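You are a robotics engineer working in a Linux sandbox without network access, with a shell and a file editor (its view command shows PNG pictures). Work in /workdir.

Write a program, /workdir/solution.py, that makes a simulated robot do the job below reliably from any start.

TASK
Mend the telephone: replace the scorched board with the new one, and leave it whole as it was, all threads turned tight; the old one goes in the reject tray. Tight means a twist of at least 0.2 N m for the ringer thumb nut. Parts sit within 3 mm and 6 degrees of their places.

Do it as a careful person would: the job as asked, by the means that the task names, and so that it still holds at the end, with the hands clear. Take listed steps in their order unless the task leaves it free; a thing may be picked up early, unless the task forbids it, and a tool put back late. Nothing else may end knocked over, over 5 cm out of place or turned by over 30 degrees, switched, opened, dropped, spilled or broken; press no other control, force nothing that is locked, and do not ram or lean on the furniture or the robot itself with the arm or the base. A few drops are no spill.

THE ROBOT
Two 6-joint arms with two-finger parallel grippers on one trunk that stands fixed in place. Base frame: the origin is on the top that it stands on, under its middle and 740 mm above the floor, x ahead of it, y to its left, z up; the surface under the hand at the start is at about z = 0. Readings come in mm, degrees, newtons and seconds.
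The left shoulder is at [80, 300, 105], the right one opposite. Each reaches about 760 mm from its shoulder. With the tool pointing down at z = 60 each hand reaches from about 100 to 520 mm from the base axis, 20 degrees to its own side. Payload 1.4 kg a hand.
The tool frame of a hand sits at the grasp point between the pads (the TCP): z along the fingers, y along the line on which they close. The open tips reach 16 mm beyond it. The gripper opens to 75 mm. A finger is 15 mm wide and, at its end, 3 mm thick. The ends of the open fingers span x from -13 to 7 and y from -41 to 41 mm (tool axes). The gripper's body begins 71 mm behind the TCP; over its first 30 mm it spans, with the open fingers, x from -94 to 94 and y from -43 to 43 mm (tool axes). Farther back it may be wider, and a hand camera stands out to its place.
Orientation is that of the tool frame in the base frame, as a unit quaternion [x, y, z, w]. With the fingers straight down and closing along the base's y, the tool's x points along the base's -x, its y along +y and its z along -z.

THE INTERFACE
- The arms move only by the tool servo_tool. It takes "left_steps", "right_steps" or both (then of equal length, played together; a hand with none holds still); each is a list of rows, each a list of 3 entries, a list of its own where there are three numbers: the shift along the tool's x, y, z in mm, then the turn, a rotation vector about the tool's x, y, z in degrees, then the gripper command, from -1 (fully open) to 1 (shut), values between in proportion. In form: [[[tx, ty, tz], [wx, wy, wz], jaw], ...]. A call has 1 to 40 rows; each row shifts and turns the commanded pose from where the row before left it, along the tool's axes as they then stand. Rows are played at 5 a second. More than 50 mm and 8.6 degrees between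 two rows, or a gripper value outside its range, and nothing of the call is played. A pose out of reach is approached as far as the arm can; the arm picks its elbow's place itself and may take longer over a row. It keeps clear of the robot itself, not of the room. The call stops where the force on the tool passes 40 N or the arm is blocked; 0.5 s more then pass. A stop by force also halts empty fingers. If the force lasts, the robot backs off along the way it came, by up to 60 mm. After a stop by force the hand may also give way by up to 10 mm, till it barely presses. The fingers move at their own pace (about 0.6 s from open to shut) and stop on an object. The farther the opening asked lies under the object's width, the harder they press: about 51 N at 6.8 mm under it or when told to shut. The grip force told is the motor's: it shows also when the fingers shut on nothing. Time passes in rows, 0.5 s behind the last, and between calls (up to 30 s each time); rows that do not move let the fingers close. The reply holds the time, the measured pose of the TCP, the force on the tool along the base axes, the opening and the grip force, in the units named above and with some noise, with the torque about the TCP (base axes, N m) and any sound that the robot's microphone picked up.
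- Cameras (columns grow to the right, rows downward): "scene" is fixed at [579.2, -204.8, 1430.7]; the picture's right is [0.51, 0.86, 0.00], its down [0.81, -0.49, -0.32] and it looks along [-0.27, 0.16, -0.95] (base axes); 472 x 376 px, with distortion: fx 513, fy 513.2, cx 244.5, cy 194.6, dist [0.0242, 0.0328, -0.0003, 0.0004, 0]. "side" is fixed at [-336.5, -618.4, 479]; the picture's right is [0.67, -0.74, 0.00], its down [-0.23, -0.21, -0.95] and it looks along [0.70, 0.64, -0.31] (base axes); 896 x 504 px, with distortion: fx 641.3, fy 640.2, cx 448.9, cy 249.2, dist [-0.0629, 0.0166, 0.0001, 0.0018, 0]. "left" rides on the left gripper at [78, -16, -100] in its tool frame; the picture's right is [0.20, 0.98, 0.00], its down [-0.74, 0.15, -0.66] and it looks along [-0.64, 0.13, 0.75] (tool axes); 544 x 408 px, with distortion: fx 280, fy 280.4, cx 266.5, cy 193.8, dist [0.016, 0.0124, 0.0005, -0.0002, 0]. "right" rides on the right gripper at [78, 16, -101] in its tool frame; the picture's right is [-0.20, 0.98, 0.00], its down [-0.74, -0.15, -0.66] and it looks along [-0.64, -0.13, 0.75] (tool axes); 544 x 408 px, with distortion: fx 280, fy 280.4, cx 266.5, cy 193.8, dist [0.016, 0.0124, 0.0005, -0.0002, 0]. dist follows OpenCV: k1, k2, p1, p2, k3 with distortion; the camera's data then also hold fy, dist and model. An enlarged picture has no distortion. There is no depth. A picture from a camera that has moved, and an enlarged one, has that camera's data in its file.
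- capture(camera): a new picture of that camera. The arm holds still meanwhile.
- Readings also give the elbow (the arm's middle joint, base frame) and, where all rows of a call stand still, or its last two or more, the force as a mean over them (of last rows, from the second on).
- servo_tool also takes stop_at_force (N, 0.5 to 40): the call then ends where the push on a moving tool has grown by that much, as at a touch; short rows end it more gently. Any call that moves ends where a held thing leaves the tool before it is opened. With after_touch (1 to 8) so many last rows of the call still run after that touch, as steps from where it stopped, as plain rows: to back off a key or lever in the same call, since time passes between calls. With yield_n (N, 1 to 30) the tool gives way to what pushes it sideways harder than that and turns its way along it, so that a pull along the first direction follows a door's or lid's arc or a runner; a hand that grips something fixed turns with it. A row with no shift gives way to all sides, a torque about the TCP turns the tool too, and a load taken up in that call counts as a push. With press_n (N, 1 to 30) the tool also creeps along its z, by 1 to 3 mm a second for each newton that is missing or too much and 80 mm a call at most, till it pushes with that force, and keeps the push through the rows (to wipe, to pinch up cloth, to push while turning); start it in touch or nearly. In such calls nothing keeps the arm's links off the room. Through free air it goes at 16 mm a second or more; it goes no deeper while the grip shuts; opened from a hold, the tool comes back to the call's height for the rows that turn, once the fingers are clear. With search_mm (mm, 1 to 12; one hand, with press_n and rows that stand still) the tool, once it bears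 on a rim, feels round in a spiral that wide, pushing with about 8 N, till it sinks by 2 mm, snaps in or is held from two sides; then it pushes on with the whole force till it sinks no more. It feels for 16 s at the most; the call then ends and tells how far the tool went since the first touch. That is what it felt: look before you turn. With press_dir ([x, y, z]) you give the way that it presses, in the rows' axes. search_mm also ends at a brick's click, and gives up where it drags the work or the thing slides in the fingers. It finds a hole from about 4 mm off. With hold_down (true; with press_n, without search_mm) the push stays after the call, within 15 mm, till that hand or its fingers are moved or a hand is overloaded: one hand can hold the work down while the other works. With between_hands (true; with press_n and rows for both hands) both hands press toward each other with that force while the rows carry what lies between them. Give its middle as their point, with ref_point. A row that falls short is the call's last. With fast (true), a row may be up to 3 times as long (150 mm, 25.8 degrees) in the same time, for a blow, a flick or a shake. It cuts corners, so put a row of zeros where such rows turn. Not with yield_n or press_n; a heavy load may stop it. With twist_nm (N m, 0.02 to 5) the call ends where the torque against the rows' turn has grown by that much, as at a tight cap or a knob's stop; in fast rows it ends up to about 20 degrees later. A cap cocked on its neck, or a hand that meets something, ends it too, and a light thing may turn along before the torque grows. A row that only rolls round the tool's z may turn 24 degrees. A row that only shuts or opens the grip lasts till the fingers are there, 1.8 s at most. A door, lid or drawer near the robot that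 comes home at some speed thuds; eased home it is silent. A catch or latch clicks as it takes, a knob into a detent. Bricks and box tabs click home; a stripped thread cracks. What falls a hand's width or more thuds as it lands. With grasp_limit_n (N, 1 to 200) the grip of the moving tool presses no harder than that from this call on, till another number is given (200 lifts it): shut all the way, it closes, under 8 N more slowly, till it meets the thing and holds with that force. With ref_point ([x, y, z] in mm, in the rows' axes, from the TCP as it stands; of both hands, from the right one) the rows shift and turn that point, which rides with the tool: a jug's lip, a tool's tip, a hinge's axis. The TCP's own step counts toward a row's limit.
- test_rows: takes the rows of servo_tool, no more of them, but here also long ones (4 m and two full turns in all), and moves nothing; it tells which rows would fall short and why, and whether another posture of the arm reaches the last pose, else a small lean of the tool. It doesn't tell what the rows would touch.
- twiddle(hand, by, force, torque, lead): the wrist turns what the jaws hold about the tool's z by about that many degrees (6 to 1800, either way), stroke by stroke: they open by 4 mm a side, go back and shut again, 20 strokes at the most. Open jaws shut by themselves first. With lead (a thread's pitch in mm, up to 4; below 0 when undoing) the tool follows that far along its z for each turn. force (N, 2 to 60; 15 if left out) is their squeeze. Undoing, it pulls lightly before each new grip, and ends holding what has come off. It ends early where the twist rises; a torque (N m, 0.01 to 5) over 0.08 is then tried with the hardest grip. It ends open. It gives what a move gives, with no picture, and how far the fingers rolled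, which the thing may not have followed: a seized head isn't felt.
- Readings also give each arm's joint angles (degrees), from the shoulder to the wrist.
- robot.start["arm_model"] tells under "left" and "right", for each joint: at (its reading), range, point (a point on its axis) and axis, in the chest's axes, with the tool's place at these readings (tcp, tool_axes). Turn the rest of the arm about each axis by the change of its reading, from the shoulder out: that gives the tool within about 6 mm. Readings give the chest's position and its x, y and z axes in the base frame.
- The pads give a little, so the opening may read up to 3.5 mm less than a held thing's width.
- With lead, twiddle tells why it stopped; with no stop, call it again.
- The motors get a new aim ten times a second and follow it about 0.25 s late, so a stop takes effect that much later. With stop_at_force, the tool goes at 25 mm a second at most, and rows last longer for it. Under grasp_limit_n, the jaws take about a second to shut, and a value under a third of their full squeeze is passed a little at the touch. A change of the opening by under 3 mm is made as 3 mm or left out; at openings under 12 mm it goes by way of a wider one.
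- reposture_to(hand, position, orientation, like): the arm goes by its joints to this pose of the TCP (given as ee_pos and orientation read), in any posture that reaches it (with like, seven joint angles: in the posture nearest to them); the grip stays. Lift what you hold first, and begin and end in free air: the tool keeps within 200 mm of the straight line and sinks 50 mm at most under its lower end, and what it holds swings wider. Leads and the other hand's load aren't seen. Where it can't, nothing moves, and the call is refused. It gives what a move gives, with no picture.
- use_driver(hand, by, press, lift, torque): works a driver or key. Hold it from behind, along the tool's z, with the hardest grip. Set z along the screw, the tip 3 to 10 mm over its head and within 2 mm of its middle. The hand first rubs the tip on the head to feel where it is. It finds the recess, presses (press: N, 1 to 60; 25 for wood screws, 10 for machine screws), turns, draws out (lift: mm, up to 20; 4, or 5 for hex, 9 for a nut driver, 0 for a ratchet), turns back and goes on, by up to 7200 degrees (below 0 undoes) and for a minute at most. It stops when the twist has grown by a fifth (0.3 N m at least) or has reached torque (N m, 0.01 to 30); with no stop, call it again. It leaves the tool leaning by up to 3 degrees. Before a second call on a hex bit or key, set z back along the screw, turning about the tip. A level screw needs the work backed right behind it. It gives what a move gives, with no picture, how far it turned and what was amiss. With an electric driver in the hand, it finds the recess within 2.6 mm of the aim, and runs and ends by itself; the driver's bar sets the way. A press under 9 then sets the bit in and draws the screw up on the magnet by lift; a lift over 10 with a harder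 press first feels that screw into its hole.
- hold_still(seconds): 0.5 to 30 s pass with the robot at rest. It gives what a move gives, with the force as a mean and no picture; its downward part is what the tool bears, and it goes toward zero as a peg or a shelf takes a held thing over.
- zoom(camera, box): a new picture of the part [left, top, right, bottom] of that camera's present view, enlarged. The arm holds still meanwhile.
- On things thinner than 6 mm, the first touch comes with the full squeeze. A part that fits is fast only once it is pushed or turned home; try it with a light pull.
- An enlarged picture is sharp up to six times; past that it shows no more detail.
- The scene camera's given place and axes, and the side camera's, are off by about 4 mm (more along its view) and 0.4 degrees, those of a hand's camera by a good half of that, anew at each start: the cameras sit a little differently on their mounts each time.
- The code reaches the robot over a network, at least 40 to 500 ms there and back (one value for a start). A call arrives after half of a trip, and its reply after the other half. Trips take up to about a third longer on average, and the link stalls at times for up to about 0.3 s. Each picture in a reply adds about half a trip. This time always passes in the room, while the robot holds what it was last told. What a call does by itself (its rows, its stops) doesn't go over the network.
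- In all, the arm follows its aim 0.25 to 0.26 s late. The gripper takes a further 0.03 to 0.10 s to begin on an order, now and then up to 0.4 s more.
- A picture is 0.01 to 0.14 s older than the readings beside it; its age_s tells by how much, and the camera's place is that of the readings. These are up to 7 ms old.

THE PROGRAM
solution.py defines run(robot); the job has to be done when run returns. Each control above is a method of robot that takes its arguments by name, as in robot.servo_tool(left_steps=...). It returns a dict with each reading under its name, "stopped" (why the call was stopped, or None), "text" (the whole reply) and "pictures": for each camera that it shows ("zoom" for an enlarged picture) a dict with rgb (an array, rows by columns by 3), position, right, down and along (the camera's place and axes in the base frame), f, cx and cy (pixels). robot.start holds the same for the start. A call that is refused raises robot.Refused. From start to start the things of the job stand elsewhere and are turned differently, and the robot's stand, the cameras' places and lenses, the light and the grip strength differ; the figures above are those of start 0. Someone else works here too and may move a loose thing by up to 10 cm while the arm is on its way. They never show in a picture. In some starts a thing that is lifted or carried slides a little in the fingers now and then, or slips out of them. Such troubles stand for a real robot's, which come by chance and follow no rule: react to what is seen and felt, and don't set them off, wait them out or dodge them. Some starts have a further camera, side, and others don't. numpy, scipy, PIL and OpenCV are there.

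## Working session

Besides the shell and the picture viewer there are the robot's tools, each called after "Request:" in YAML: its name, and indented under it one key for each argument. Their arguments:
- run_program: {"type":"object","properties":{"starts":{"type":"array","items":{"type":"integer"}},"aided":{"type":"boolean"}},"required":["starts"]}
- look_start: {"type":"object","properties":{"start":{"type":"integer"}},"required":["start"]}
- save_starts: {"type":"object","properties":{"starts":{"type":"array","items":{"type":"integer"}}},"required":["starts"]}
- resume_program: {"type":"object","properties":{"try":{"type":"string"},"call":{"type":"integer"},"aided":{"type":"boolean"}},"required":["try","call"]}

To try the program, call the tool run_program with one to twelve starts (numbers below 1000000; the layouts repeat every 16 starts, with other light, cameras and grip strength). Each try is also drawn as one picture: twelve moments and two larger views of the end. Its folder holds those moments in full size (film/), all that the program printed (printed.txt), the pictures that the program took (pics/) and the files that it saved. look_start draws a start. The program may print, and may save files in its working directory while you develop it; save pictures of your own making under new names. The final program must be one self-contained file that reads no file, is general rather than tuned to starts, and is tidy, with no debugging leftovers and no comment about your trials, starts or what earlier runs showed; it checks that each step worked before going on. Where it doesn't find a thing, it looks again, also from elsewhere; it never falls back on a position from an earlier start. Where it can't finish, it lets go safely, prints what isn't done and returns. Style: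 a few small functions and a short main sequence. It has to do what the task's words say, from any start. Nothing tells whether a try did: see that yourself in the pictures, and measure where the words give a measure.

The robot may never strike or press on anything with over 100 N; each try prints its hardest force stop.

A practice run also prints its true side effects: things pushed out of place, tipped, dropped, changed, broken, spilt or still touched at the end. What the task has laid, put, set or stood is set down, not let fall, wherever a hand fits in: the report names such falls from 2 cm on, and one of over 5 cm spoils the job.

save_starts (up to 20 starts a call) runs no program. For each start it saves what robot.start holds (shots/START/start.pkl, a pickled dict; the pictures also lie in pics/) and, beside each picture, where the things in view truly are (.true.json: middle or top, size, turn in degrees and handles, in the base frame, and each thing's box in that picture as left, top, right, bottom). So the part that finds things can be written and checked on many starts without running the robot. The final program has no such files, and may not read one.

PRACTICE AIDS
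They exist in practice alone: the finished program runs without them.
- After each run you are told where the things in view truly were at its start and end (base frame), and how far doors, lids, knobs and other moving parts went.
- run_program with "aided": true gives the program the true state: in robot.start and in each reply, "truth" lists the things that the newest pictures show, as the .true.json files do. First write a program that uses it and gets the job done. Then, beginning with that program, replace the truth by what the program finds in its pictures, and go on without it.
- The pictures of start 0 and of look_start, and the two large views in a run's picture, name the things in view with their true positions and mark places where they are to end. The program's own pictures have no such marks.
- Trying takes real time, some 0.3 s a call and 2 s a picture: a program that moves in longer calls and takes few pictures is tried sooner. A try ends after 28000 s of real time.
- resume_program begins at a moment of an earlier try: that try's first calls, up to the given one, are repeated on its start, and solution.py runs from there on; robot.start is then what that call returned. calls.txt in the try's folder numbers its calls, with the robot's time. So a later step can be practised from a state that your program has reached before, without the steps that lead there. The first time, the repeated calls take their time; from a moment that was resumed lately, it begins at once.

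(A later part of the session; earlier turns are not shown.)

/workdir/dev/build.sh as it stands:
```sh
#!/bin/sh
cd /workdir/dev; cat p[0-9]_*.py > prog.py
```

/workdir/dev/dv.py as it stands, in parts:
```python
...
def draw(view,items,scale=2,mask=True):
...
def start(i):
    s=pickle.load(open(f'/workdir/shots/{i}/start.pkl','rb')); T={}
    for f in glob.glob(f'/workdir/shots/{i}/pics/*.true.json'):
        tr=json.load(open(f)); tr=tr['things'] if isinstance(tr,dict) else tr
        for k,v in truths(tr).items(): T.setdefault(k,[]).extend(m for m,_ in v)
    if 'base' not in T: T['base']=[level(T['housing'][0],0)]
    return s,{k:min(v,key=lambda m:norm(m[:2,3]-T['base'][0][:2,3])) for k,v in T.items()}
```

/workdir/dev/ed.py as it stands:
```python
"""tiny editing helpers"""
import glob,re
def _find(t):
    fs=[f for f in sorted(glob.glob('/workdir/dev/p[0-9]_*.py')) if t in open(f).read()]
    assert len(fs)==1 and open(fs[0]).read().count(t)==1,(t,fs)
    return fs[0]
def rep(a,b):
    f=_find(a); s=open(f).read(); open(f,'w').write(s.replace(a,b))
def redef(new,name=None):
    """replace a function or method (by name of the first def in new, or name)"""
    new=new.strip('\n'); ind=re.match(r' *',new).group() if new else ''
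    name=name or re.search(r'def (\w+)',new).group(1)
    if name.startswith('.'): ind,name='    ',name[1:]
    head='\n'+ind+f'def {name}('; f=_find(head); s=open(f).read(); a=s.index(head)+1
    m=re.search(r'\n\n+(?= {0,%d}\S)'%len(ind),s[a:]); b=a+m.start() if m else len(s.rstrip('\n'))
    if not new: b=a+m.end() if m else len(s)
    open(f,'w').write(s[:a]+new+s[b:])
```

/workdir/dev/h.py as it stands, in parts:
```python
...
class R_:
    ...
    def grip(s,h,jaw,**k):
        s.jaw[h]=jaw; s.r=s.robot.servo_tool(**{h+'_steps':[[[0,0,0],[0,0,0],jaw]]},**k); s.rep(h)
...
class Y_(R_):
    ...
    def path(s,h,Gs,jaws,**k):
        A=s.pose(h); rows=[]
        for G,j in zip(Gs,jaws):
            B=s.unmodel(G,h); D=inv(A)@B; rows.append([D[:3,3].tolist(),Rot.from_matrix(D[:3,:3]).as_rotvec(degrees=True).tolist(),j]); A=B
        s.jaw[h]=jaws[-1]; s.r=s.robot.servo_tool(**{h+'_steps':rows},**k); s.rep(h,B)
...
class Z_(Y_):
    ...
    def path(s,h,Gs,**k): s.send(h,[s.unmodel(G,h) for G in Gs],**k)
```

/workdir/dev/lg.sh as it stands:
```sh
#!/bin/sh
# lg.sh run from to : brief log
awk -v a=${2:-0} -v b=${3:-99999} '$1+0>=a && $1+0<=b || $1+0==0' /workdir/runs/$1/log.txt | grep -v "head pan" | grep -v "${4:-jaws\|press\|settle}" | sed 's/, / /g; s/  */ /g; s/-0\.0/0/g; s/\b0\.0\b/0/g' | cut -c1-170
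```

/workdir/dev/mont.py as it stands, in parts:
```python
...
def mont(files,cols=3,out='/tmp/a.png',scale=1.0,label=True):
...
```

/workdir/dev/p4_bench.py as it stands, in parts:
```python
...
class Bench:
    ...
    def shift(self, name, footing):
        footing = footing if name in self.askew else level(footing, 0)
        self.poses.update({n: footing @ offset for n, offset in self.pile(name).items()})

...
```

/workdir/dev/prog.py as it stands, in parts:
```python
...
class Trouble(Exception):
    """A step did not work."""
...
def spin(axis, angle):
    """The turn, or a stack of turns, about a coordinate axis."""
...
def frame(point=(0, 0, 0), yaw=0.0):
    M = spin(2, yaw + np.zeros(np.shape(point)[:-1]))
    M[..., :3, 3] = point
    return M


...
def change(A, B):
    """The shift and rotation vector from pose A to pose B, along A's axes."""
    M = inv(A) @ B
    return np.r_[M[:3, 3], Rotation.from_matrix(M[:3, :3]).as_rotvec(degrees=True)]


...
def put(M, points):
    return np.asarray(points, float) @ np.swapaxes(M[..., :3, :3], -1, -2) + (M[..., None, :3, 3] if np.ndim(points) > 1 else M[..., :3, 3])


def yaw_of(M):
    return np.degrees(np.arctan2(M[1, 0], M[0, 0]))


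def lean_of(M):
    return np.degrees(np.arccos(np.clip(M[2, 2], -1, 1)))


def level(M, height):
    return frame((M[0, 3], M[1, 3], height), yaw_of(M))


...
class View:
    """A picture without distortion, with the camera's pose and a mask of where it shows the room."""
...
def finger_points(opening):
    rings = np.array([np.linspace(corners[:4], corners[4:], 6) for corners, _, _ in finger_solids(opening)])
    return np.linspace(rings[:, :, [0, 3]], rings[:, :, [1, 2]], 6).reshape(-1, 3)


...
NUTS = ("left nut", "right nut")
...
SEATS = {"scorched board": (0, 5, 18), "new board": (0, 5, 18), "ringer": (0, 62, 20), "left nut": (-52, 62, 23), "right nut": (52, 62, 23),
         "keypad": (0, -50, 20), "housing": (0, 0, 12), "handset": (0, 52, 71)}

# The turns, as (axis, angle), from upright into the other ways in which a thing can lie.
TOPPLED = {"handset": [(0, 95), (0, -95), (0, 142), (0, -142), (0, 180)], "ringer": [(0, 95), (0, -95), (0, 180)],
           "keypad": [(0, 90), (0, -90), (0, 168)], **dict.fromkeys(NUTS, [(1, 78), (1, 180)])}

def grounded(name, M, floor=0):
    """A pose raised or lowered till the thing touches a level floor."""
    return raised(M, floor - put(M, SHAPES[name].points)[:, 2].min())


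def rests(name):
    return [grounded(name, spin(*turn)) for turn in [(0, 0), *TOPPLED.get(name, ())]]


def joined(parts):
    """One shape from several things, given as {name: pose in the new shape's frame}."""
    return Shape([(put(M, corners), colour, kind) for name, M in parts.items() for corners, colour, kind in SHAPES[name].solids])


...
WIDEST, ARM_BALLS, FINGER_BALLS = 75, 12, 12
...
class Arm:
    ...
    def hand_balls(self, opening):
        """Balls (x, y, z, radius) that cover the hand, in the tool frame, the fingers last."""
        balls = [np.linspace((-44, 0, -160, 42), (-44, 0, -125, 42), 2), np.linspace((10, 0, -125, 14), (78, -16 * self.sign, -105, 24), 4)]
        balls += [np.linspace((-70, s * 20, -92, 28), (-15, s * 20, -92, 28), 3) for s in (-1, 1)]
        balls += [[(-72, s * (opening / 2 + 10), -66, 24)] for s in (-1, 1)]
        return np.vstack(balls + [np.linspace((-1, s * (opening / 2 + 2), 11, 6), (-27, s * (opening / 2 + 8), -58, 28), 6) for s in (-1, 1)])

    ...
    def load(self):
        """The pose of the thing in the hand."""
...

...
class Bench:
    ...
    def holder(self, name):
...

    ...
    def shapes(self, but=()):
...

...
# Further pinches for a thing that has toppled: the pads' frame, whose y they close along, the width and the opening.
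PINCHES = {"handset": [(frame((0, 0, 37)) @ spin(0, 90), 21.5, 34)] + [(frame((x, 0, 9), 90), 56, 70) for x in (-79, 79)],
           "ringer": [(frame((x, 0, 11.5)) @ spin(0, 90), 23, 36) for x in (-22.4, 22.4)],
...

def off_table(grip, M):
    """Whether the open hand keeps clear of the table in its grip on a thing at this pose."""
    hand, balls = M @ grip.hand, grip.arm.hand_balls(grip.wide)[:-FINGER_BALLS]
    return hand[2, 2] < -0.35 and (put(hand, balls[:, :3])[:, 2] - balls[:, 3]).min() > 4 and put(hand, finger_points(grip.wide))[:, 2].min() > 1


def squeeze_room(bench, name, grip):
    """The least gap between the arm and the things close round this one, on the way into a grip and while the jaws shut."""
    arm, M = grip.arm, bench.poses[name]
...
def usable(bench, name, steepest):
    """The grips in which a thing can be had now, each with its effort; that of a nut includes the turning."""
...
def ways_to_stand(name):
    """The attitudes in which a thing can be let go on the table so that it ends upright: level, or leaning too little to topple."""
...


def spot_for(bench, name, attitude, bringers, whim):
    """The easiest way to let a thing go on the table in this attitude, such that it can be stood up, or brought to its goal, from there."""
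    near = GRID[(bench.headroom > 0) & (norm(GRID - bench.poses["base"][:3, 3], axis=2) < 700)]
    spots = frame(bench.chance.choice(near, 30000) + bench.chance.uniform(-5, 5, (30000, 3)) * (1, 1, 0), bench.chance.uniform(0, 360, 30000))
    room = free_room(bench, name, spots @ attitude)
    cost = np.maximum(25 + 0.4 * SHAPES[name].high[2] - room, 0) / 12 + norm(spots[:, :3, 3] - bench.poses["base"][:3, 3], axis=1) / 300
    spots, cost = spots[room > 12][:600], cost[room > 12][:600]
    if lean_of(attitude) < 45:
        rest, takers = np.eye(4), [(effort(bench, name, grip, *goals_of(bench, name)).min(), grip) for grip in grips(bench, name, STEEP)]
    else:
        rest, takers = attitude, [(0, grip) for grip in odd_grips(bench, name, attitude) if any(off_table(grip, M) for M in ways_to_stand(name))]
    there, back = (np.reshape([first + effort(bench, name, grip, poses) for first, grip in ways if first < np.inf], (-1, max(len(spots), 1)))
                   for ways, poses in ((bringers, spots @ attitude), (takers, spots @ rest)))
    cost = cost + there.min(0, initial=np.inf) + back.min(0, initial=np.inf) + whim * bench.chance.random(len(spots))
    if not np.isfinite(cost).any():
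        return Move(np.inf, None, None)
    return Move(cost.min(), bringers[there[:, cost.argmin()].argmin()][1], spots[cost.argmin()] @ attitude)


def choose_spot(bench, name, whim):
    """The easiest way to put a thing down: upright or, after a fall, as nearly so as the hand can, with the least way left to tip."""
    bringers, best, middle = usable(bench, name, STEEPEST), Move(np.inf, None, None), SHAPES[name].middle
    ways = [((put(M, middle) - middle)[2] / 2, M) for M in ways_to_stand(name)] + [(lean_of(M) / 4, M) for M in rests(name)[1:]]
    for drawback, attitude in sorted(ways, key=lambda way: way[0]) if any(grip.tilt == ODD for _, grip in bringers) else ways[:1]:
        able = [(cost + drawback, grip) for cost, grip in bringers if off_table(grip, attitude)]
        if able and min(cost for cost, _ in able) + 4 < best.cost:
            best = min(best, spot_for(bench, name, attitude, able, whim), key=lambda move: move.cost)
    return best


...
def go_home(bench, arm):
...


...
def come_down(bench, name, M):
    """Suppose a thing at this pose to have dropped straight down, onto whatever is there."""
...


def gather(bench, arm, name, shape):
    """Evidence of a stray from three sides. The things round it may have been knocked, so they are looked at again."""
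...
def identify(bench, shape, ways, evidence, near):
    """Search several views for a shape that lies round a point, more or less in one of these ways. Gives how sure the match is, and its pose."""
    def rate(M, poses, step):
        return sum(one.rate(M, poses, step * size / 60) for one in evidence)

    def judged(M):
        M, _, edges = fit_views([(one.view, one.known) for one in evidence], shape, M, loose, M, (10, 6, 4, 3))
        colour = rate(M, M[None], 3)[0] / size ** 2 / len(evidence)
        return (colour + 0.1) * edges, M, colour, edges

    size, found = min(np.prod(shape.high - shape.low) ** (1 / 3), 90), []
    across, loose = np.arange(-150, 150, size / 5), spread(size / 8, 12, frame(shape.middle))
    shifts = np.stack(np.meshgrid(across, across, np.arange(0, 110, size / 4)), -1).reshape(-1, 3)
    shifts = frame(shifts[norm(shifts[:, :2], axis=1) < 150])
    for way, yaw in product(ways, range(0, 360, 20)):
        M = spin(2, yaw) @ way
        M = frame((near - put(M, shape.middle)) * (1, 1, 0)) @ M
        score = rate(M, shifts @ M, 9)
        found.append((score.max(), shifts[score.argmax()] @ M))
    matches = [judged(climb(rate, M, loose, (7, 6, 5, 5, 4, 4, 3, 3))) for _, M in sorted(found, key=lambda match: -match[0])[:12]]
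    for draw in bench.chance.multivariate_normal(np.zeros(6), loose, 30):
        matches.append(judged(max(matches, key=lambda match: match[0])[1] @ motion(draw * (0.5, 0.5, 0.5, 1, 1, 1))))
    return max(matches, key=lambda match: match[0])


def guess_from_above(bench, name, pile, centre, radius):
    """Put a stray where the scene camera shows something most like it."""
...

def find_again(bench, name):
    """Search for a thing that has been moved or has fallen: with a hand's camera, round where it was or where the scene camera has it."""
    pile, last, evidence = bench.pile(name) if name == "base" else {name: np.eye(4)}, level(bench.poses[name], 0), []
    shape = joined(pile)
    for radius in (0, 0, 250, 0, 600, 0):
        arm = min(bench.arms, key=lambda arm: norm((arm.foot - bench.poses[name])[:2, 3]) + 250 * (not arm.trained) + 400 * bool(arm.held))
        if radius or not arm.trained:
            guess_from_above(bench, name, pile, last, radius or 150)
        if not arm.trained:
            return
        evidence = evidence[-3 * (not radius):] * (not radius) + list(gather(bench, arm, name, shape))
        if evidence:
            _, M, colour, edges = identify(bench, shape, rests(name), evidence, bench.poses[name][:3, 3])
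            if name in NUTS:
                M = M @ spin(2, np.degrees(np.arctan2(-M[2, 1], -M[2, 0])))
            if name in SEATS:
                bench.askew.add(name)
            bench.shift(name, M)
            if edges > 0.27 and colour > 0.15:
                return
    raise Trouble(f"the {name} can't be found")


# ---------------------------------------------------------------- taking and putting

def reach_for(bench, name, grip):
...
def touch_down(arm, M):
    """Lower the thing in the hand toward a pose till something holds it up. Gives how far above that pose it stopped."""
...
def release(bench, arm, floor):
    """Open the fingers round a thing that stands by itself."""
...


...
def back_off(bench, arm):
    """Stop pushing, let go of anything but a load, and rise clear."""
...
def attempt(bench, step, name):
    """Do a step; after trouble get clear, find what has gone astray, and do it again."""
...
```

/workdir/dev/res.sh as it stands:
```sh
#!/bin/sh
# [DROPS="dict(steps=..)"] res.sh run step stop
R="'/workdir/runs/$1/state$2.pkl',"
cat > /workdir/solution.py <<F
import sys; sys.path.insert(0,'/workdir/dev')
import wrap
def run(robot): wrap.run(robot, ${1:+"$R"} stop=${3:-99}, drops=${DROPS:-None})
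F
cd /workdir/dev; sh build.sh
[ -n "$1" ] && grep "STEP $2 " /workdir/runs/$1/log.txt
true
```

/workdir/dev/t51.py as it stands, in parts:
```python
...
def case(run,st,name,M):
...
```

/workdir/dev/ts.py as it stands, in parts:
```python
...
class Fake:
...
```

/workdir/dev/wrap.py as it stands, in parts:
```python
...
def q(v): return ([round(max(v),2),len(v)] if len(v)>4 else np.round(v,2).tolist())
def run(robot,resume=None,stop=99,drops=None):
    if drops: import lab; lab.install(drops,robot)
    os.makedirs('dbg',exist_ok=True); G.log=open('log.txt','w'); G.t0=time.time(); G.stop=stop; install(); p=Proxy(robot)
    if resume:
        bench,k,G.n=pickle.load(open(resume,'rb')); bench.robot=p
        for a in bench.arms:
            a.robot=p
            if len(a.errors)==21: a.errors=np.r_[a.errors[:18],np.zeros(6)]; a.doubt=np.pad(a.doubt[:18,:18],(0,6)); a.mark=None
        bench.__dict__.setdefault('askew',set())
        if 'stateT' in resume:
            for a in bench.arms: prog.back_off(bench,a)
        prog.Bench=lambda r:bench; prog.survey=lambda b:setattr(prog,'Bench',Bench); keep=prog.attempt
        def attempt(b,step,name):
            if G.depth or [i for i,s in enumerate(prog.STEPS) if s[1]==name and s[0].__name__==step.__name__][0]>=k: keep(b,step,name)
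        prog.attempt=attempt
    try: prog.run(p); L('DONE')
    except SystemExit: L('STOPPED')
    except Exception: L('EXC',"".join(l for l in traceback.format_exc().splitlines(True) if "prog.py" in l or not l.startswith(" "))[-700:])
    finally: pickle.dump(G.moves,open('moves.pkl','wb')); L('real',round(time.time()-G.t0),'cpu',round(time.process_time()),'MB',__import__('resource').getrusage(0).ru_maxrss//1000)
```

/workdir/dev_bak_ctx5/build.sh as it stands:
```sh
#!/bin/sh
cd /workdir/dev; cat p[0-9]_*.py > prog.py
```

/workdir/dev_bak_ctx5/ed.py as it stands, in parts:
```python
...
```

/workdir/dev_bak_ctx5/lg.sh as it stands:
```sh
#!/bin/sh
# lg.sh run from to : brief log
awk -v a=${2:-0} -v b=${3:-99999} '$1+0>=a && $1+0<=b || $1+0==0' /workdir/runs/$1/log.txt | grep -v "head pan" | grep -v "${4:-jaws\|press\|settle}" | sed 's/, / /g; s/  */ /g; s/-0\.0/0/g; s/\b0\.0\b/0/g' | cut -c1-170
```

```bash
cd /workdir && sh dev/lg.sh 039_start16 0 384 | head -60; cat > dev/t52.py <<'E'
from dv import *
bench,k,n=pickle.load(open('/workdir/runs/039_start16/stateT382.pkl','rb'))
print({n:np.round([*M[:3,3],yaw_of(M),lean_of(M)]).tolist() for n,M in bench.poses.items()}, bench.seated,bench.askew,bench.strays)
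print({n:np.round([*M[:3,3],yaw_of(M),lean_of(M)]).tolist() for n,M in bench.places.items()})
arm=bench.holder('ringer'); g=arm.grip
print(g.tilt,g.width,g.wide,change(g.hand,inv(arm.in_hand)), g.hand, lean_of(arm.load()))
G=usable(bench,'ringer',48)[0][1]
for M in ways_to_stand('ringer'):
    hand, balls = M @ G.hand, G.arm.hand_balls(G.wide)[:-FINGER_BALLS]
    print(round(lean_of(M)),hand[2, 2], (put(hand, balls[:, :3])[:, 2] - balls[:, 3]).min(), put(hand, finger_points(G.wide))[:, 2].min())
E
cd dev && python t52.py
```

```text
 358 0 back_off
 361 793 back_off
 362 794 ==== STEP 6 put_aside ringer real 4 cpu 1
 362 794 find_again ringer
 368 806 identify ringer 3 colour 0.83 edges 0.5 [342.1 73.1 31.3 -90.4 3.5] ('T' [11.1 2.1 -0.7] -90.0 0)
 368 806 plan_places ringer
 368 806 reach_for ringer left tilt6
 368 806 train base
 369 821 sights 82 [50.4 83.7] 78
 370 821 look ringer [0.5] [] moved [1.1 -0.8 -0.4 -1.1 -0.7 -0.3] arm [0.2 0.1 0] T[-1.0 9.6 -0.5 -0.7] 0
 372 823 look ringer [0.52] [] moved [-0.1 -0.3 -0.1 -0.3 -0.1 0] arm [0 0 0] T[-1.1 9.3 -0.6 -0.7] 0
 374 825 look ringer [0.48] [] moved [0.4 0.2 0.2 -0.3 -0.1 0.1] arm [0.1 0 0] T[-0.7 9.5 -0.4 -0.7] 0
 378 830 look ringer [0.5] [] moved [-2.2 -0.3 2.1 4.3 1.4 -0.2] arm [-0.3 0 0.1] T[-1.9 9.4 1.7 -0.9] 0
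 378 830 lift
 382 836 held ringer [0.4 0.41] slid [0.9 0.1 -0.9 -0.1 -0.3 0.5] o 41.4 T[-1.3 8.4 0.6 -0.6] 0
 382 836 plan_places ringer
 382 836 PRINT ringer: there is no room on the table
 382 836 back_off
 384 842 back_off
{'tray': [344.0, -247.0, 0.0, -90.0, 0.0], 'pad': [257.0, 421.0, 0.0, -89.0, 0.0], 'new board': [257.0, 422.0, 8.0, -88.0, 0.0], 'base': [279.0, 73.0, 0.0, -91.0, 0.0], 'scorched board': [284.0, 73.0, 18.0, -91.0, 0.0], 'leaflet': [578.0, 182.0, 0.0, -87.0, 0.0], 'handset': [499.0, 504.0, 0.0, -6.0, 0.0], 'housing': [348.0, 261.0, 0.0, -83.0, 0.0], 'keypad': [144.0, -117.0, 0.0, -38.0, 0.0], 'left nut': [281.0, -78.0, 0.0, 118.0, 0.0], 'right nut': [385.0, -62.0, 0.0, -117.0, 0.0]} {'scorched board', 'base'} set() set()
{'ringer': [48.0, 468.0, 0.0, 13.0, 0.0]}
6 41 54 [ 0.01  1.32  3.28  4.02 -1.98 -0.11] [[ -0.99   0.     0.1  -26.43]
 [  0.     1.     0.     0.  ]
 [ -0.1    0.    -0.99  20.63]
 [  0.     0.     0.     1.  ]] 1.639059958253769
0 -0.9878687662463639 65.9812383482028 -0.05110909826716181
12 -0.9808339063226189 67.24400884976868 2.476986659670107
12 -0.9517290207648722 59.63444107181965 -1.6684801690565756
24 -0.9309318981293079 59.35807061628758 0.7681000458948191
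24 -0.8739941501734241 49.63241739802369 -3.212930650202086
36 -0.8403436988808815 47.82898470047303 -0.9743562256390241
36 -0.7580615413301602 36.412303756394365 -4.6169606445819795
48 -0.7130284475749036 33.16062747953825 -2.6742284546325337
48 -0.6089980055479097 20.551882550214344 -5.8192073041584464
12 -0.9951027239429171 69.14984882513205 17.67961684202265
12 -0.9374602031445741 73.1056373739417 6.876782349113785
24 -0.9588459175705136 68.24736392583642 33.236291254907215
24 -0.8460801307322183 54.57523405669379 13.504125409375636
36 -0.8806829435470878 63.313226571018205 47.34038025453226
36 -0.7177222966639539 32.610715965362786 19.54127338926461
48 -0.7640298989050252 54.563082239700805 59.375467472686324
48 -0.5579965542177882 8.17203793799132 24.724373952609437
60 -0.6139850814585972 42.379354227013806 68.39772101083457
60 -0.37388368478776685 -17.67271252583641 28.826900733516034
```

```bash
cd /workdir/dev && rm lab.py && sed -i 's/^def run(robot,resume=None,stop=99,drops=None):/def run(robot,resume=None,stop=99):/; /if drops: import lab/d' wrap.py && sed -i 's/, drops=\${DROPS:-None}//; s/^# \[DROPS.*/# res.sh run step stop/' res.sh && cat > /tmp/e.py <<'E'
import sys; sys.path.insert(0,'/workdir/dev')
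from ed import *
redef('''
def off_table(grip, M):
    """Whether the open hand keeps clear of the table in its grip on a thing at this pose; in letting go, the tips may touch first."""
    arm, hand = grip.arm, M @ grip.hand
    balls, tips = arm.hand_balls(grip.wide)[:-FINGER_BALLS], put(hand, finger_points(grip.wide))[:, 2].min()
    letting_go = arm.held and np.allclose(grip.hand @ arm.in_hand, np.eye(4))
    return hand[2, 2] < -0.35 and (put(hand, balls[:, :3])[:, 2] - balls[:, 3]).min() > 4 and tips > (-6 if letting_go else 1)
''')
rep('"handset": [(0, 95), (0, -95), (0, 142)','"handset": [(0, 113), (0, -113), (0, 142)')
rep('''    for way, yaw in product(ways, range(0, 360, 20)):
        M = spin(2, yaw) @ way
        M = frame((near - put(M, shape.middle)) * (1, 1, 0)) @ M
''','''    for way in ways:
        M = frame((near - put(way, shape.middle)) * (1, 1, 0)) @ way
''')
redef('''
def find_again(bench, name):
    """Search for a thing that has been moved or has fallen: with a hand's camera, round where it was or where the scene camera has it."""
    pile, last, evidence = bench.pile(name) if name == "base" else {name: np.eye(4)}, level(bench.poses[name], 0), []
    turns = range(0, 360, 20) if name in NUTS else range(-80, 81, 20)
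    shape, ways = joined(pile), [spin(2, yaw_of(last) + turn) @ way for way in rests(name) for turn in turns]
    for radius in (0, 0, 250, 0, 600, 0):
        arm = min(bench.arms, key=lambda arm: norm((arm.foot - bench.poses[name])[:2, 3]) + 250 * (not arm.trained) + 400 * bool(arm.held))
        if radius or not arm.trained:
            guess_from_above(bench, name, pile, last, radius or 150)
            evidence = []
        if not arm.trained:
            return
        evidence = evidence[-3:] + list(gather(bench, arm, name, shape))
        if evidence:
            _, M, colour, edges = identify(bench, shape, ways, evidence, bench.poses[name][:3, 3])
            if name in NUTS:
                M = M @ spin(2, np.degrees(np.arctan2(-M[2, 1], -M[2, 0])))
            if name in SEATS:
                bench.askew.add(name)
            bench.shift(name, M)
            if edges > 0.27 and colour > 0.15:
                return
    raise Trouble(f"the {name} can't be found")
''')
E
python /tmp/e.py && sh build.sh; cat t51.py; grep -n "def search" -A8 p4_bench.py | head -12; sh lg.sh 040_start22 | grep -v "look\|sights\|back_off" | head -70
```

```text
from dv import *
import tp
def case(run,st,name,M):
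    b=pickle.load(open(f'../runs/{run}/stateT{st}.pkl','rb'))[0]; b.askew={name}; b.poses[name]=M
    for a in b.arms: a.held=None
    t=time.time(); u=usable(b,name,48); print(name,'usable',len(u),'std',len(usable(b,name,30)),{w:sum(g.width==w and g.tilt==ODD for c,g in u) for w in {g.width for c,g in u}},round(time.time()-t,1))
    t=time.time(); m=choose_spot(b,name,0)
    print('  ',round(m.cost,1),m.grip and (m.grip.arm.side,m.grip.width,m.grip.tilt,m.goal[:2,3].round(),round(lean_of(m.goal)),[round(180-lean_of(N@m.grip.hand)) for N in (M,m.goal)]),round(time.time()-t,1))
for r in rests('handset'): case('037_start22',907,'handset',frame((330,100,0),-16)@r)
for r in rests('ringer'): case('037_start22',907,'ringer',frame((330,100,0),-16)@r)
for r in rests('keypad'): case('037_start22',907,'keypad',frame((330,100,0),-16)@r)
for r in rests('left nut'): case('037_start22',907,'left nut',frame((330,100,0),-16)@r)
105:def search(view, shape, centres, radius, others):
106-    """Look for a thing round each of these poses, from coarse to fine. Gives the best score and pose."""
107-    step = min(20, 0.3 * (shape.high - shape.low)[:2].min())
108-    found = sorted((scan(view, shape, M, radius, ALL_ROUND, step, others, 300) for M in centres), key=lambda match: -match[0])
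109-    found = [scan(view, shape, M, 2 * step, ALL_ROUND, step / 2, others, 500) for _, M in found[:3]]
110-    return scan(view, shape, max(found, key=lambda match: match[0])[1], step, np.arange(-9, 10, 3), step / 5, others, 800)
111-
112-
113-def look_round_arms(bench):
 911 1754 ==== STEP 14 put_back handset real 2 cpu 1
 911 1754 find_again handset
 918 1768 identify handset 3 colour 0.73 edges 0.45 [378.0 -21.3 21.6 164.4 144.9] ('T' [7.0 2.7 -4.4] -16.0 142)
 918 1768 plan_places handset
 918 1768 spot handset 30.6 left width 56 goal [248.9 91.3 95.0] leans [27.9 22.0]
 918 1768 reach_for handset left tilt99
 918 1768 train base
 931 1795 lift
 935 1800 held handset [0.46 0.45] slid [0 0 0.6 -0.3 -0.5 -0.1] o 54.4 T[5.1 -8.6 54.8 -57.8] 141
 935 1800 carry
 936 1808 set_down
 937 1808 held handset [0.48 0.48] slid [0 0 0.4 -0.2 -0.4 -0.1] o 54.4 T[-5.2 -19.9 35.0 119.9] 94
 939 1812 touch_down -2.5
 941 1815 withdraw handset
 943 1819 find_again handset
 949 1832 identify handset 3 colour 0.61 edges 0.48 [270.2 34.8 20.6 20.9 177.5] ('T' [4.2 0.8 -3.4] -159.0 180)
 949 1832 plan_places handset
 949 1832 spot handset 34.3 left width 56 goal [259.5 134.1 95.0] leans [47.5 40.0]
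 949 1832 reach_for handset left tilt99
 949 1832 train base
 962 1853 lift
 966 1859 held handset [0.43 0.44] slid [0 -0.2 -0.3 0.2 -0.3 0.3] o 55.1 T[-4.8 -1.4 46.3 -5.6] 179
 966 1859 carry
 967 1865 set_down
 968 1865 held handset [0.46 0.47] slid [0.3 0.1 0.2 0.3 -0.8 -0.1] o 55.1 T[1.8 26.2 29.5 -121.5] 92
 970 1870 touch_down -2.4
 972 1872 withdraw handset
 974 1876 find_again handset
 980 1888 identify handset 3 colour 0.78 edges 0.5 [232.2 84.2 19.1 -32.8 179.7] ('T' [4.2 0.2 -4.9] -33.0 180)
 980 1888 plan_places handset
 980 1888 spot handset 33.5 left width 56 goal [179.2 138.6 95.0] leans [36.3 49.0]
 980 1888 reach_for handset left tilt99
 980 1888 train base
 990 1911 lift
 994 1917 held handset [0.53 0.53] slid [0 0 0.1 0.1 0 0] o 54.7 T[2.5 3.3 45.7 1.0] 179
 994 1917 carry
 995 1923 set_down
 996 1923 held handset [0.59 0.6] slid [-0.1 0 -0.2 0.1 0.7 0] o 54.7 T[-4.6 -24.3 30.3 0.2] 94
 998 1927 touch_down -3.2
1000 1930 withdraw handset
1002 1934 find_again handset
1008 1945 identify handset 3 colour 0.88 edges 0.44 [197.0 76.2 20.4 15.3 179.3] ('T' [5.0 1.2 -3.6] -165.0 180)
1008 1945 PRINT handset: the handset is out of reach
1011 1954 plan_places handset
1011 1954 spot handset 34.6 left width 56 goal [269.3 132.3 95.0] leans [45.6 40.0]
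1011 1954 reach_for handset left tilt99
1011 1954 train base
1020 1972 lift
1024 1977 held handset [0.51 0.53] slid [0.6 -0.3 0.5 0.4 -0.6 0] o 55.1 T[-6.0 -0.2 44.3 4.2] 180
1024 1977 carry
1025 1983 set_down
1026 1983 held handset [0.46 0.45] slid [-0.3 0 0.1 0.2 0.2 0] o 55.1 T[2.1 26.1 33.6 120.6] 93
1029 1989 touch_down -4.2
1031 1991 withdraw handset
1033 1996 find_again handset
1039 2007 identify handset 3 colour 0.92 edges 0.44 [266.4 103.7 23.3 -17.0 116.2] ('T' [3.4 0.7 -0.7] -17.0 113)
1039 2007 plan_places handset
1039 2007 spot handset 20.3 left width 21.5 goal [273.1 133.4 36.0] leans [27.4 54.5]
1039 2007 reach_for handset left tilt99
1039 2007 train base
1051 2031 lift
1054 2035 held handset [0.34 0.32] slid [-0.1 -0.1 -0.3 -0.2 0 -0.1] o 20.7 T[4.5 25.4 43.3 0.8] 115
1054 2035 carry
1055 2040 set_down
1056 2040 held handset [0.36 0.37] slid [0.7 0 -0.5 -0.1 0.2 0] o 20.7 T[6.8 14.6 16.5 1.7] 40
1059 2047 touch_down -6.1
1061 2049 withdraw handset
1063 2054 find_again handset
1069 2064 identify handset 3 colour 0.47 edges 0.42 [276.0 43.5 18.1 -171.8 109.9] ('T' [4.0 -0.5 -5.9] 6.0 113)
1069 2064 plan_places handset
```

```bash
cd /workdir/dev && cat > /tmp/e.py <<'E'
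import sys; sys.path.insert(0,'/workdir/dev')
from ed import *
rep('''{"handset": [(frame((0, 0, 37)) @ spin(0, 90), 21.5, 34)] + [(frame((x, 0, 9), 90), 56, 70) for x in (-79, 79)],''','''{"handset": [(frame((x, 0, 9), 90), 56, 70) for x in (-79, 79)],''')
rep('[(1, 78), (1, 180)]','[(1, 78), (1, 115), (1, 180)]')
E
python /tmp/e.py && sh build.sh && python t51.py
```

```text
handset usable 26 std 11 {34.4: 15} 0.5
   7.0 ('left', 34.4, 0, array([184.,  15.]), 0, [0, 0]) 2.1
handset usable 33 std 0 {56: 33} 0.4
   19.7 ('right', 56, 99, array([  93., -563.]), 36, [41, 36]) 1.7
handset usable 28 std 0 {56: 28} 0.4
   19.2 ('left', 56, 99, array([184.,  57.]), 24, [50, 39]) 1.8
handset usable 33 std 0 {56: 33} 0.5
   35.3 ('left', 56, 99, array([306.,  86.]), 113, [7, 22]) 2.0
handset usable 35 std 0 {56: 35} 0.5
   34.6 ('left', 56, 99, array([163.,  46.]), 113, [16, 13]) 3.3
handset usable 50 std 0 {56: 35, 34.4: 15} 0.6
   38.0 ('left', 56, 99, array([219., 102.]), 113, [36, 31]) 3.1
ringer usable 60 std 28 {41: 32} 0.8
   4.0 ('left', 41, 0, array([188., -22.]), 0, [0, 0]) 3.7
ringer usable 39 std 0 {23: 39} 0.4
   15.2 ('left', 23, 99, array([176.,  48.]), 36, [5, 54]) 4.9
ringer usable 16 std 0 {23: 16} 0.4
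   16.0 ('left', 23, 99, array([244., 119.]), 48, [5, 42]) 3.9
ringer usable 31 std 0 {41: 31} 0.4
   inf None 1.8
keypad usable 76 std 21 {55.2: 55} 0.9
   3.9 ('left', 55.2, 0, array([210.,  35.]), 0, [0, 0]) 3.7
keypad usable 40 std 0 {55.2: 40} 0.5
   14.1 ('right', 55.2, 99, array([ 112., -531.]), 12, [36, 42]) 2.6
keypad usable 45 std 0 {55.2: 45} 0.5
   12.3 ('left', 55.2, 99, array([339.,  87.]), 0, [45, 45]) 2.0
keypad usable 13 std 0 {55.2: 13} 0.3
   32.9 ('right', 55.2, 99, array([ 140., -527.]), 90, [24, 54]) 4.7
left nut usable 103 std 37 {13.4: 15, 23.5: 51} 1.3
   3.9 ('left', 23.5, 0, array([181., -30.]), 0, [0, 0]) 6.0
left nut usable 38 std 0 {35: 7, 13.4: 15, 23.5: 16} 0.5
   24.4 ('left', 23.5, 99, array([186., 153.]), 78, [3, 3]) 2.0
left nut usable 33 std 0 {35: 1, 13.4: 16, 23.5: 16} 0.5
   26.6 ('left', 13.4, 99, array([220., 181.]), 78, [7, 30]) 1.1
left nut usable 15 std 0 {13.4: 15} 0.3
   inf None 0.8
```

```bash
cd /workdir/dev && cat > /tmp/e.py <<'E'
import sys; sys.path.insert(0,'/workdir/dev')
from ed import *
rep('''    cost = cost + there.min(0, initial=np.inf) + back.min(0, initial=np.inf) + whim * bench.chance.random(len(spots))
''','''    cost = cost + there.min(0, initial=np.inf) + back.min(0, initial=25 if rest is attitude else np.inf) + whim * bench.chance.random(len(spots))
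''')
E
python /tmp/e.py && sh build.sh && cat > t53.py <<'E'
exec(open('t51.py').read().split('for r in')[0])
for yaw in range(0,360,45): case('037_start22',907,'left nut',frame((330,100,0),yaw)@rests('left nut')[1])
for yaw in (0,90): case('037_start22',907,'left nut',frame((330,100,0),yaw)@rests('left nut')[3])
for yaw in (0,90): case('037_start22',907,'ringer',frame((330,100,0),yaw)@rests('ringer')[3])
E
python t53.py
```

```text
left nut usable 31 std 0 {35: 6, 13.4: 13, 23.5: 12} 0.5
   24.4 ('left', 23.5, 99, array([186., 153.]), 78, [3, 3]) 1.7
left nut usable 50 std 0 {35: 7, 13.4: 20, 23.5: 23} 0.5
   10.2 ('left', 13.4, 99, array([198., -29.]), 0, [33, 45]) 3.0
left nut usable 33 std 0 {35: 5, 13.4: 13, 23.5: 15} 0.5
   10.0 ('left', 23.5, 99, array([247.,  12.]), 0, [42, 36]) 3.0
left nut usable 41 std 0 {35: 7, 13.4: 17, 23.5: 17} 0.5
   10.0 ('left', 13.4, 99, array([247.,  12.]), 0, [42, 36]) 2.9
left nut usable 39 std 0 {35: 5, 13.4: 17, 23.5: 17} 0.5
   9.9 ('right', 23.5, 99, array([ 148., -439.]), 0, [42, 36]) 3.1
left nut usable 47 std 0 {35: 2, 13.4: 22, 23.5: 23} 0.5
   9.9 ('right', 23.5, 99, array([ 148., -439.]), 0, [42, 36]) 2.9
left nut usable 25 std 0 {35: 6, 13.4: 10, 23.5: 9} 0.5
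   24.4 ('left', 23.5, 99, array([186., 153.]), 78, [3, 3]) 1.5
left nut usable 44 std 0 {35: 8, 13.4: 17, 23.5: 19} 0.5
   10.3 ('right', 13.4, 99, array([ 148., -439.]), 0, [33, 45]) 2.8
left nut usable 15 std 0 {13.4: 15} 0.3
   73.3 ('left', 13.4, 99, array([217.,   9.]), 180, [0, 0]) 0.8
left nut usable 13 std 0 {13.4: 13} 0.3
   60.5 ('left', 13.4, 99, array([275.,  31.]), 115, [36, 29]) 1.1
ringer usable 31 std 0 {41: 31} 0.4
   73.3 ('left', 41, 99, array([217., -14.]), 180, [0, 0]) 1.8
ringer usable 21 std 0 {41: 21} 0.4
   73.3 ('left', 41, 99, array([252.,  -1.]), 180, [0, 0]) 1.5
```

```bash
cd /workdir/dev && cat > /tmp/e.py <<'E'
import sys; sys.path.insert(0,'/workdir/dev')
from ed import *
rep('[(1, 78), (1, 115), (1, 180)]','[(1, 78), (1, 115), (1, -115), (1, 180)]')
rep('for M in rests(name)[1:]]','for M in rests(name)[1:-1]]')
rep('# The turns, as (axis, angle), from upright into the other ways in which a thing can lie.','# The turns, as (axis, angle), from upright into the other ways in which a thing can lie or lean, upside down last.')
redef('''
def let_go(bench, name):
    """Stand the thing in the hand on the table or, failing that, lower it onto whatever is under it."""
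    try:
        attempt(bench, put_aside, name)
    except Trouble:
        arm = bench.holder(name)
        if arm:
            come_down(bench, name, arm.load())
            touch_down(arm, grounded(name, arm.load(), bench.poses[name][2, 3]))
            release(bench, arm, bench.poses[name][2, 3])


def leave(bench):
    """Empty the hands and take them away."""
    for arm in bench.arms:
        try:
            if arm.held:
                let_go(bench, arm.held)
            back_off(bench, arm)
            go_home(bench, arm)
        except (Trouble, bench.robot.Refused) as trouble:
            print(f"the {arm.side} hand isn't clear: {trouble}")
''','leave')
E
python /tmp/e.py && sh build.sh && python t53.py | tail -8; cat tp.py | head -30; cat t41.py | head -30
```

```text
left nut usable 34 std 0 {13.4: 17, 23.5: 17} 0.4
   57.1 ('left', 23.5, 99, array([217.,   9.]), 115, [2, 2]) 1.5
left nut usable 21 std 0 {13.4: 12, 23.5: 9} 0.4
   57.1 ('left', 23.5, 99, array([236.,  10.]), 115, [2, 2]) 1.1
ringer usable 31 std 0 {41: 31} 0.4
   inf None 0.5
ringer usable 21 std 0 {41: 21} 0.4
   inf None 0.5
import sys,os; sys.path.insert(0,'/workdir/dev')
from dv import *
from ts import Fake
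def follow(a,path,*x,**k): a.q=a.goal=np.array(path[-1],float)
prog.Arm.follow=follow
def bench_of(i):
    f=f'/workdir/dev/bench{i}.pkl'
    if os.path.exists(f): return pickle.load(open(f,'rb'))
    r=Fake(i); b=Bench(r); prog.HOME,keep=FOLDED,prog.HOME; r.d['scene']=[r.d['scene'][k] for k in (0,2,1)]
    survey(b); prog.HOME=keep; b.robot=None
    for a in b.arms: a.home=a.q=a.goal=HOME+(a.home[0],0,0,0,0,0); a.robot=None
    pickle.dump(b,open(f,'wb')); return b
def pic(b):
    im=((b.headroom>0)[...,None]*np.array([90,110,140])).astype(np.uint8).repeat(3,0).repeat(3,1)
    px=lambda P:((P[:,1::-1]-GRID[0,0,1::-1])*.3+1).astype(np.int32)
    for n,M in b.poses.items():
        S=SHAPES[n]; c=(S.low+S.high)/2; cv2.polylines(im,[px(put(M,rect(*(S.high-S.low)[:2],0,*c[:2])))],True,(255,255,255) if n in b.seated else (255,255,0))
    return np.ascontiguousarray(im[::-1,::-1][40:330])
def dry(i,seed=0):
    b=bench_of(i); b.chance=np.random.default_rng(seed); t=time.time(); txt=[]; im=None
    def do(name,c,g,goal):
        if g is None: raise Trouble('no grip for '+name)
        a=g.arm; a.jaws=g.wide; travel(b,a,a.posture(hover(a,name,b.poses[name],g.hand))); e=a.q[2]
        del b.poses[name]; b.seated.discard(name); a.held,a.in_hand,a.grip,a.jaws=name,inv(g.hand),g,g.width
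        travel(b,a,a.posture(hover(a,name,goal,g.hand))); a.held=None; b.poses[name]=goal; txt.append(f'{name[:2]} {a.side[0]}{g.tilt}:{c:.0f}'+(f'e{min(e,a.q[2]):.0f}' if min(e,a.q[2])<36 else ''))
    try:
        for step,name in STEPS:
            if step is bring_near:
                plan_places(b,name)
                if name in b.places: txt.append('RELAY'); do(name,*way_aside(b,name))
from t17 import *
import re
# first looks of untrained arms: perturb by the untrained covariance, count ok/lost/wrong
rng=np.random.default_rng(0); cases=[]
for d in sorted(glob.glob('../runs/034_start*')):
    L=open(d+'/log.txt').read().split('\n')
    for i,l in enumerate(L):
        if ' fingers ' in l and 'PRINT' not in l:
            for m in L[i+1:i+4]:
                if ' look ' in m and float(re.search(r'\[([\d.]+)\]',m).group(1))>0.4: cases.append((glob.glob(f'{d}/dbg/v{int(m.split()[0]):04d}_*.pkl')[0],l.split()[3]))
b,_,_=pickle.load(open('../runs/034_start10/state0.pkl','rb'))
def setup(f,side):
    v,rec=loadview(f); pile=rec['pile']; shape=joined(pile)
    others=[(SHAPES[n],M) for n,M in rec['poses'].items() if n not in pile and n not in('tray','pad')]+[(Shape(finger_solids(rec['opening'])),rec['hand'])]
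    a=copy(b.arms[side=='right']); a.doubt=a.doubt.copy(); a.errors=np.zeros(21); a.q=a.posture(rec['hand']); T=rec['found']
    a.watch(rec['root'],level(T,0),(3,3,1.2)); E,cov,J=a.expect()
    return v,shape,others,T,cov
if __name__=='__main__':
  st={}; t=time.time(); cases=cases[int(sys.argv[1])::2]
  for f,side in cases:
    v,shape,others,T,cov=setup(f,side)
    if np.isnan(cov).any(): continue
    for s in (1,1.6):
        E=T@motion(s*rng.multivariate_normal(np.zeros(6),cov))
        M=recognise(v,shape,E,cov,others)
        k='lost' if M is None else 'ok' if norm((M-T)[:3,3])<8 else 'WRONG'
        st.setdefault((f.split('_')[-1][:-4],s),[]).append(k)
  for k,v in sorted(st.items()): print(k,[v.count(x) for x in('ok','lost','WRONG')])
  print((time.time()-t)/len(cases)/2, np.sqrt(np.diag(cov)))
```

```bash
cd /workdir/dev && cat > t53.py <<'E'
exec(open('t51.py').read().split('for r in')[0])
for yaw in (0,45,90,135): case('037_start22',907,'left nut',frame((330,100,0),yaw)@rests('left nut')[4])
E
python t53.py; mkdir -p old_bench; mv bench*.pkl old_bench/; sed -n 30,60p tp.py; cat tp.sh; cat ts.py | head -30
```

```text
left nut usable 15 std 0 {13.4: 15} 0.3
   60.5 ('left', 13.4, 99, array([272.,  36.]), 115, [36, 29]) 0.7
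left nut usable 23 std 0 {13.4: 23} 0.3
   60.5 ('left', 13.4, 99, array([215.,   2.]), 115, [36, 29]) 1.0
left nut usable 13 std 0 {13.4: 13} 0.3
   60.5 ('left', 13.4, 99, array([275.,  31.]), 115, [36, 29]) 0.8
left nut usable 17 std 0 {13.4: 17} 0.3
   60.5 ('left', 13.4, 99, array([275.,  31.]), 115, [36, 29]) 0.9
                if name in b.places: txt.append('RELAY'); do(name,*way_aside(b,name))
            elif step is put_aside: do(name,*way_aside(b,name))
            else:
                if needs_regrip(b,name): txt.append('RELAY'); do(name,*way_aside(b,name))
                if step is reject: im=pic(b)
                do(name,*choose_grip(b,name,*goals_of(b,name)))
                if step is not reject: b.seated.add(name)
    except Trouble as e: txt.append(f'!!!! {name} {e}')
    print(i,round(time.time()-t),' '.join(txt),flush=True); return pic(b) if im is None else im
if __name__=='__main__':
  mont([dry(int(i),int(os.environ.get('SEED',0))) for i in sys.argv[1:]],2,out=f'/tmp/p{sys.argv[1]}.png')
export OMP_NUM_THREADS=1 OPENBLAS_NUM_THREADS=1
(python3 tp.py 0 1 2 3 4 5 6 7 > /tmp/o1 2>&1 & python3 tp.py 8 9 10 11 12 13 14 15 > /tmp/o2 2>&1; wait); cat /tmp/o1 /tmp/o2; python3 mont.py 2 0.7 /tmp/p0.png /tmp/p8.png
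import sys; sys.path.insert(0,'/workdir/dev')
from dv import *
class Fake:
    def __init__(s,i): s.start,s.T=start(i); s.d=pickle.load(open(glob.glob(f'/workdir/runs/01[78]_start{i}/survey.pkl')[0],'rb')); s.k=-1
    def capture(s,camera): s.k+=1; return {'pictures':{'scene':s.d['scene'][s.k][0]}}
def bench_of(i):
    r=Fake(i); b=Bench(r)
    for a in b.arms:
        def follow(path,*x,a=a,**k): a.q=a.goal=np.array(path[-1],float)
        a.follow=follow
    keep=prog.map_bench
    def mb(bench,view,reach): b.view=view; keep(bench,view,reach)
    prog.map_bench=mb; survey(b); prog.map_bench=keep
    for a in b.arms: del a.follow
    return b,r.T
if __name__=='__main__':
  ims=[];maps=[]
  for i in range(16):
    t=time.time(); b,T=bench_of(i)
    print('\n',i,round(time.time()-t,1),*[(n,change(T[n],b.poses[n])[[0,1,5]].round().tolist()) for n in ('base','new board','tray','leaflet') if n in T],b.walls,T['tray'][:2,3]+(385,870))
    ims.append(draw(b.view,b.shapes(),1)); maps.append((b.table[::-1,::-1,None]*np.array([255,255,255])).astype(np.uint8).repeat(2,0).repeat(2,1))
    b.robot=None
    for a in b.arms: a.robot=None
    pickle.dump((b,T),open(f'/workdir/dev/bench{i}.pkl','wb'))
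  mont(ims,4); mont(maps,4,out='/tmp/b.png')
```

```bash
cd /workdir/dev && time sh tp.sh 2>&1 | cut -c1-220; python - <<'E'
from dv import *
for i in range(16):
    b=pickle.load(open(f'bench{i}.pkl','rb')); _,T=start(i)
    print(i,*[(n,change(T[n],b.poses[n])[[0,1,5]].round().astype(int).tolist()) for n in ('base','new board','tray','leaflet') if n in T])
E
```

```text
0 17 ha l18:4 ho l18:3 ke r6:2 le l6:6 ri r12:7 ri r6:2 sc r6:2 ne l0:2 ri r6:2 le l6:6 ri r6:7 ke r6:2 ho l18:3 ha l18:3
1 18 RELAY ne l0:1 ha r0:4 ho r6:3 ke r-6:3 le r6:7 ri r6:6 ri r12:2 sc r0:1 ne r0:2 ri r12:2 le r6:7 ri r6:6 ke r-6:2 ho r6:3 ha r0:4
2 17 ha l12:2 ho l18:3 ke r6:2 le l12:6 ri l6:7 ri l0:2 sc r12:2 ne l0:1 ri l0:2 le l12:6 ri l6:7 ke r6:2 ho l18:3 ha l12:2
3 18 ha l18:3 ho r30:5 ke r0:2 le l6:7 ri l12:8 ri r12:2 sc r6:2 ne l0:2 ri r12:2 le l6:7 ri l12:8 ke r0:2 ho r30:5 ha l18:2
4 14 ha l6:5 ho l12:4 ke l0:1 le l6:7 ri l6:7 ri l6:2 sc l0:2 ne l12:2 ri l6:2 le l6:7 ri l6:7 ke l0:1 ho l12:4 ha l6:5
5 12 RELAY ne l42:8 ha l6:5 ho l24:6 ke l0:1 le l6:7 ri l6:7 ri l12:3 sc l0:2 ne l0:2 ri l12:3 le l6:7 ri l6:7 ke l0:1 ho l24:6 ha l6:5
6 17 RELAY ne l0:1 ha l30:5 ho r12:4 ke r0:2 le r6:6 ri r6:7 ri r6:2 sc r0:2 ne r0:2 ri r6:2 le r6:6 ri r6:7 ke r0:2 ho r12:4 ha l30:5
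7 16 ha l12:4 ho l24:5 ke l-6:1 le l12:7 ri l6:7 ri l0:2 sc l0:1 ne l18:3 ri l0:2 le l12:7 ri l6:7 ke l-6:1 ho l24:5 ha l12:4
8 15 ha l12:2 ho l12:2 ke r6:2 le l12:6 ri l6:7 ri l0:2 sc r12:2 ne l0:1 ri l0:2 le l12:6 ri l6:7 ke r6:2 ho l12:2 ha l12:2
9 11 ha l30:7e34 ho l18:5 ke l0:2 le l12:7 ri l6:7 ri l0:2 sc r12:2 ne l0:1 ri l0:2 le l6:6 ri l6:7 ke l0:2 ho l18:5 ha l30:7e34
10 15 ha l30:5e35 ho r18:4 ke r0:1 le r6:7 ri r12:7 ri r0:1 sc r0:2 ne l18:3 ri r0:1 le r6:7 ri r12:7 ke r0:1 ho r18:4 ha l30:5e35
11 16 ha l18:4 ho l18:2 ke l0:1 le l6:7 ri l12:7 ri l0:2 RELAY sc l0:2 sc r0:2 ne l6:2 ri l0:2 le l6:7 ri l12:7 ke l0:1 ho l18:2 ha l18:4
12 14 ha r0:4 ho r6:3 ke r-6:2 le r12:7 ri r6:7 ri r6:2 sc r0:1 ne r24:4 ri r6:2 le r12:7 ri r6:7 ke r-6:2 ho r6:3 ha r0:4
13 14 ha r18:3 ho r18:3 ke l6:1 le l18:12 ri r6:7 ri r6:2 sc r0:2 ne l6:2 ri r6:2 le l18:12 ri r6:7 ke l6:1 ho r18:3 ha r18:3
14 16 ha r18:3 ho r24:4 ke l6:2 le r12:9 ri r12:7 ri r6:2 sc r0:2 ne l12:2 ri r6:2 le r12:9 ri r12:7 ke l6:2 ho r24:4 ha r18:3
15 15 ha l12:3 ho l12:3 ke l-12:2 le l12:7 ri r6:7 ri r6:2 sc r6:2 ne l0:2 ri r6:2 le l12:7 ri r6:7 ke l-12:2 ho l12:3 ha l12:3
0 ('base', [11, 2, 0]) ('new board', [14, 1, 0]) ('tray', [11, 3, 0]) ('leaflet', [8, 11, 0])
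1 ('base', [6, 5, -1]) ('new board', [1, 11, -1]) ('tray', [2, 7, 180]) ('leaflet', [3, 18, 0])
2 ('base', [2, 8, -1]) ('new board', [-3, 1, 0]) ('tray', [4, 1, 180]) ('leaflet', [2, 13, 1])
3 ('base', [0, 12, 0]) ('new board', [-10, 11, 0]) ('tray', [7, 27, -1]) ('leaflet', [-8, 22, 0])
4 ('base', [-2, 6, -1]) ('new board', [-6, 2, 0]) ('tray', [-4, 1, 0]) ('leaflet', [-845, 6, 2])
5 ('base', [3, 9, 0]) ('new board', [-6, 14, 0]) ('tray', [0, 9, 180]) ('leaflet', [-1079, -23, -4])
6 ('base', [3, 1, 0]) ('new board', [1, 5, 0]) ('tray', [1, 2, 0]) ('leaflet', [4, 13, 0])
7 ('base', [1, 2, 0]) ('new board', [4, 2, 0]) ('tray', [-2, -2, 0]) ('leaflet', [-2, 7, 0])
8 ('base', [-2, 3, 0]) ('new board', [-1, 3, -1]) ('tray', [-7, 1, 180]) ('leaflet', [-2, 6, 1])
9 ('base', [-2, -7, 0]) ('new board', [1, -8, 0]) ('tray', [4, -5, -180]) ('leaflet', [3, 3, 1])
10 ('base', [-7, -1, 1]) ('new board', [-7, -3, 0]) ('tray', [-8, -1, -180]) ('leaflet', [-7, 8, 0])
11 ('base', [4, 1, 0]) ('new board', [7, 2, 0]) ('tray', [0, 1, 180]) ('leaflet', [5, 2, 0])
12 ('base', [1, 3, -1]) ('new board', [-1, 2, -1]) ('tray', [2, 1, 0]) ('leaflet', [-2, 8, 1])
13 ('base', [-3, 3, 0]) ('new board', [0, 4, 0]) ('tray', [-5, 6, 0]) ('leaflet', [0, 5, -1])
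14 ('base', [-2, 12, 1]) ('new board', [5, 11, 0]) ('tray', [2, 10, 180]) ('leaflet', [3, 15, 0])
15 ('base', [-4, 12, 1]) ('new board', [0, 4, 2]) ('tray', [-5, -4, -2]) ('leaflet', [1, 9, -1])
real	2m37.832s
user	4m59.555s
sys	0m1.306s
```

```bash
cd /workdir/dev && python - <<'E'
from dv import *
from ts import Fake
ims=[]
for i in (4,5,7):
    b=pickle.load(open(f'bench{i}.pkl','rb')); s,T=start(i)
    print(i,T['leaflet'][:2,3],yaw_of(T['leaflet']),b.poses['leaflet'][:2,3],yaw_of(b.poses['leaflet']),b.poses['base'][:2,3])
    try:
        o=pickle.load(open(f'old_bench/bench{i}.pkl','rb')); o=o[0] if isinstance(o,tuple) else o; print('old',o.poses['leaflet'][:2,3])
    except Exception as e: print(e)
    v=View(Fake(i).d['scene'][1][0]); ims.append(draw(v,b.shapes(),1.3))
mont(ims,3)
E
```

```text
4 [ 629. -540.] -90.0 [634.52 304.6 ] -87.72501662036439 [291.5  496.21]
old [634.5  304.51]
5 [ 629. -340.] -90.0 [605.61 738.95] -94.00487795657362 [233.79 551.22]
old [605.62 738.95]
7 [414. 505.] -89.0 [421.05 507.01] -89.04029757125457 [128.3 577.3]
old [421.16 506.2 ]
```

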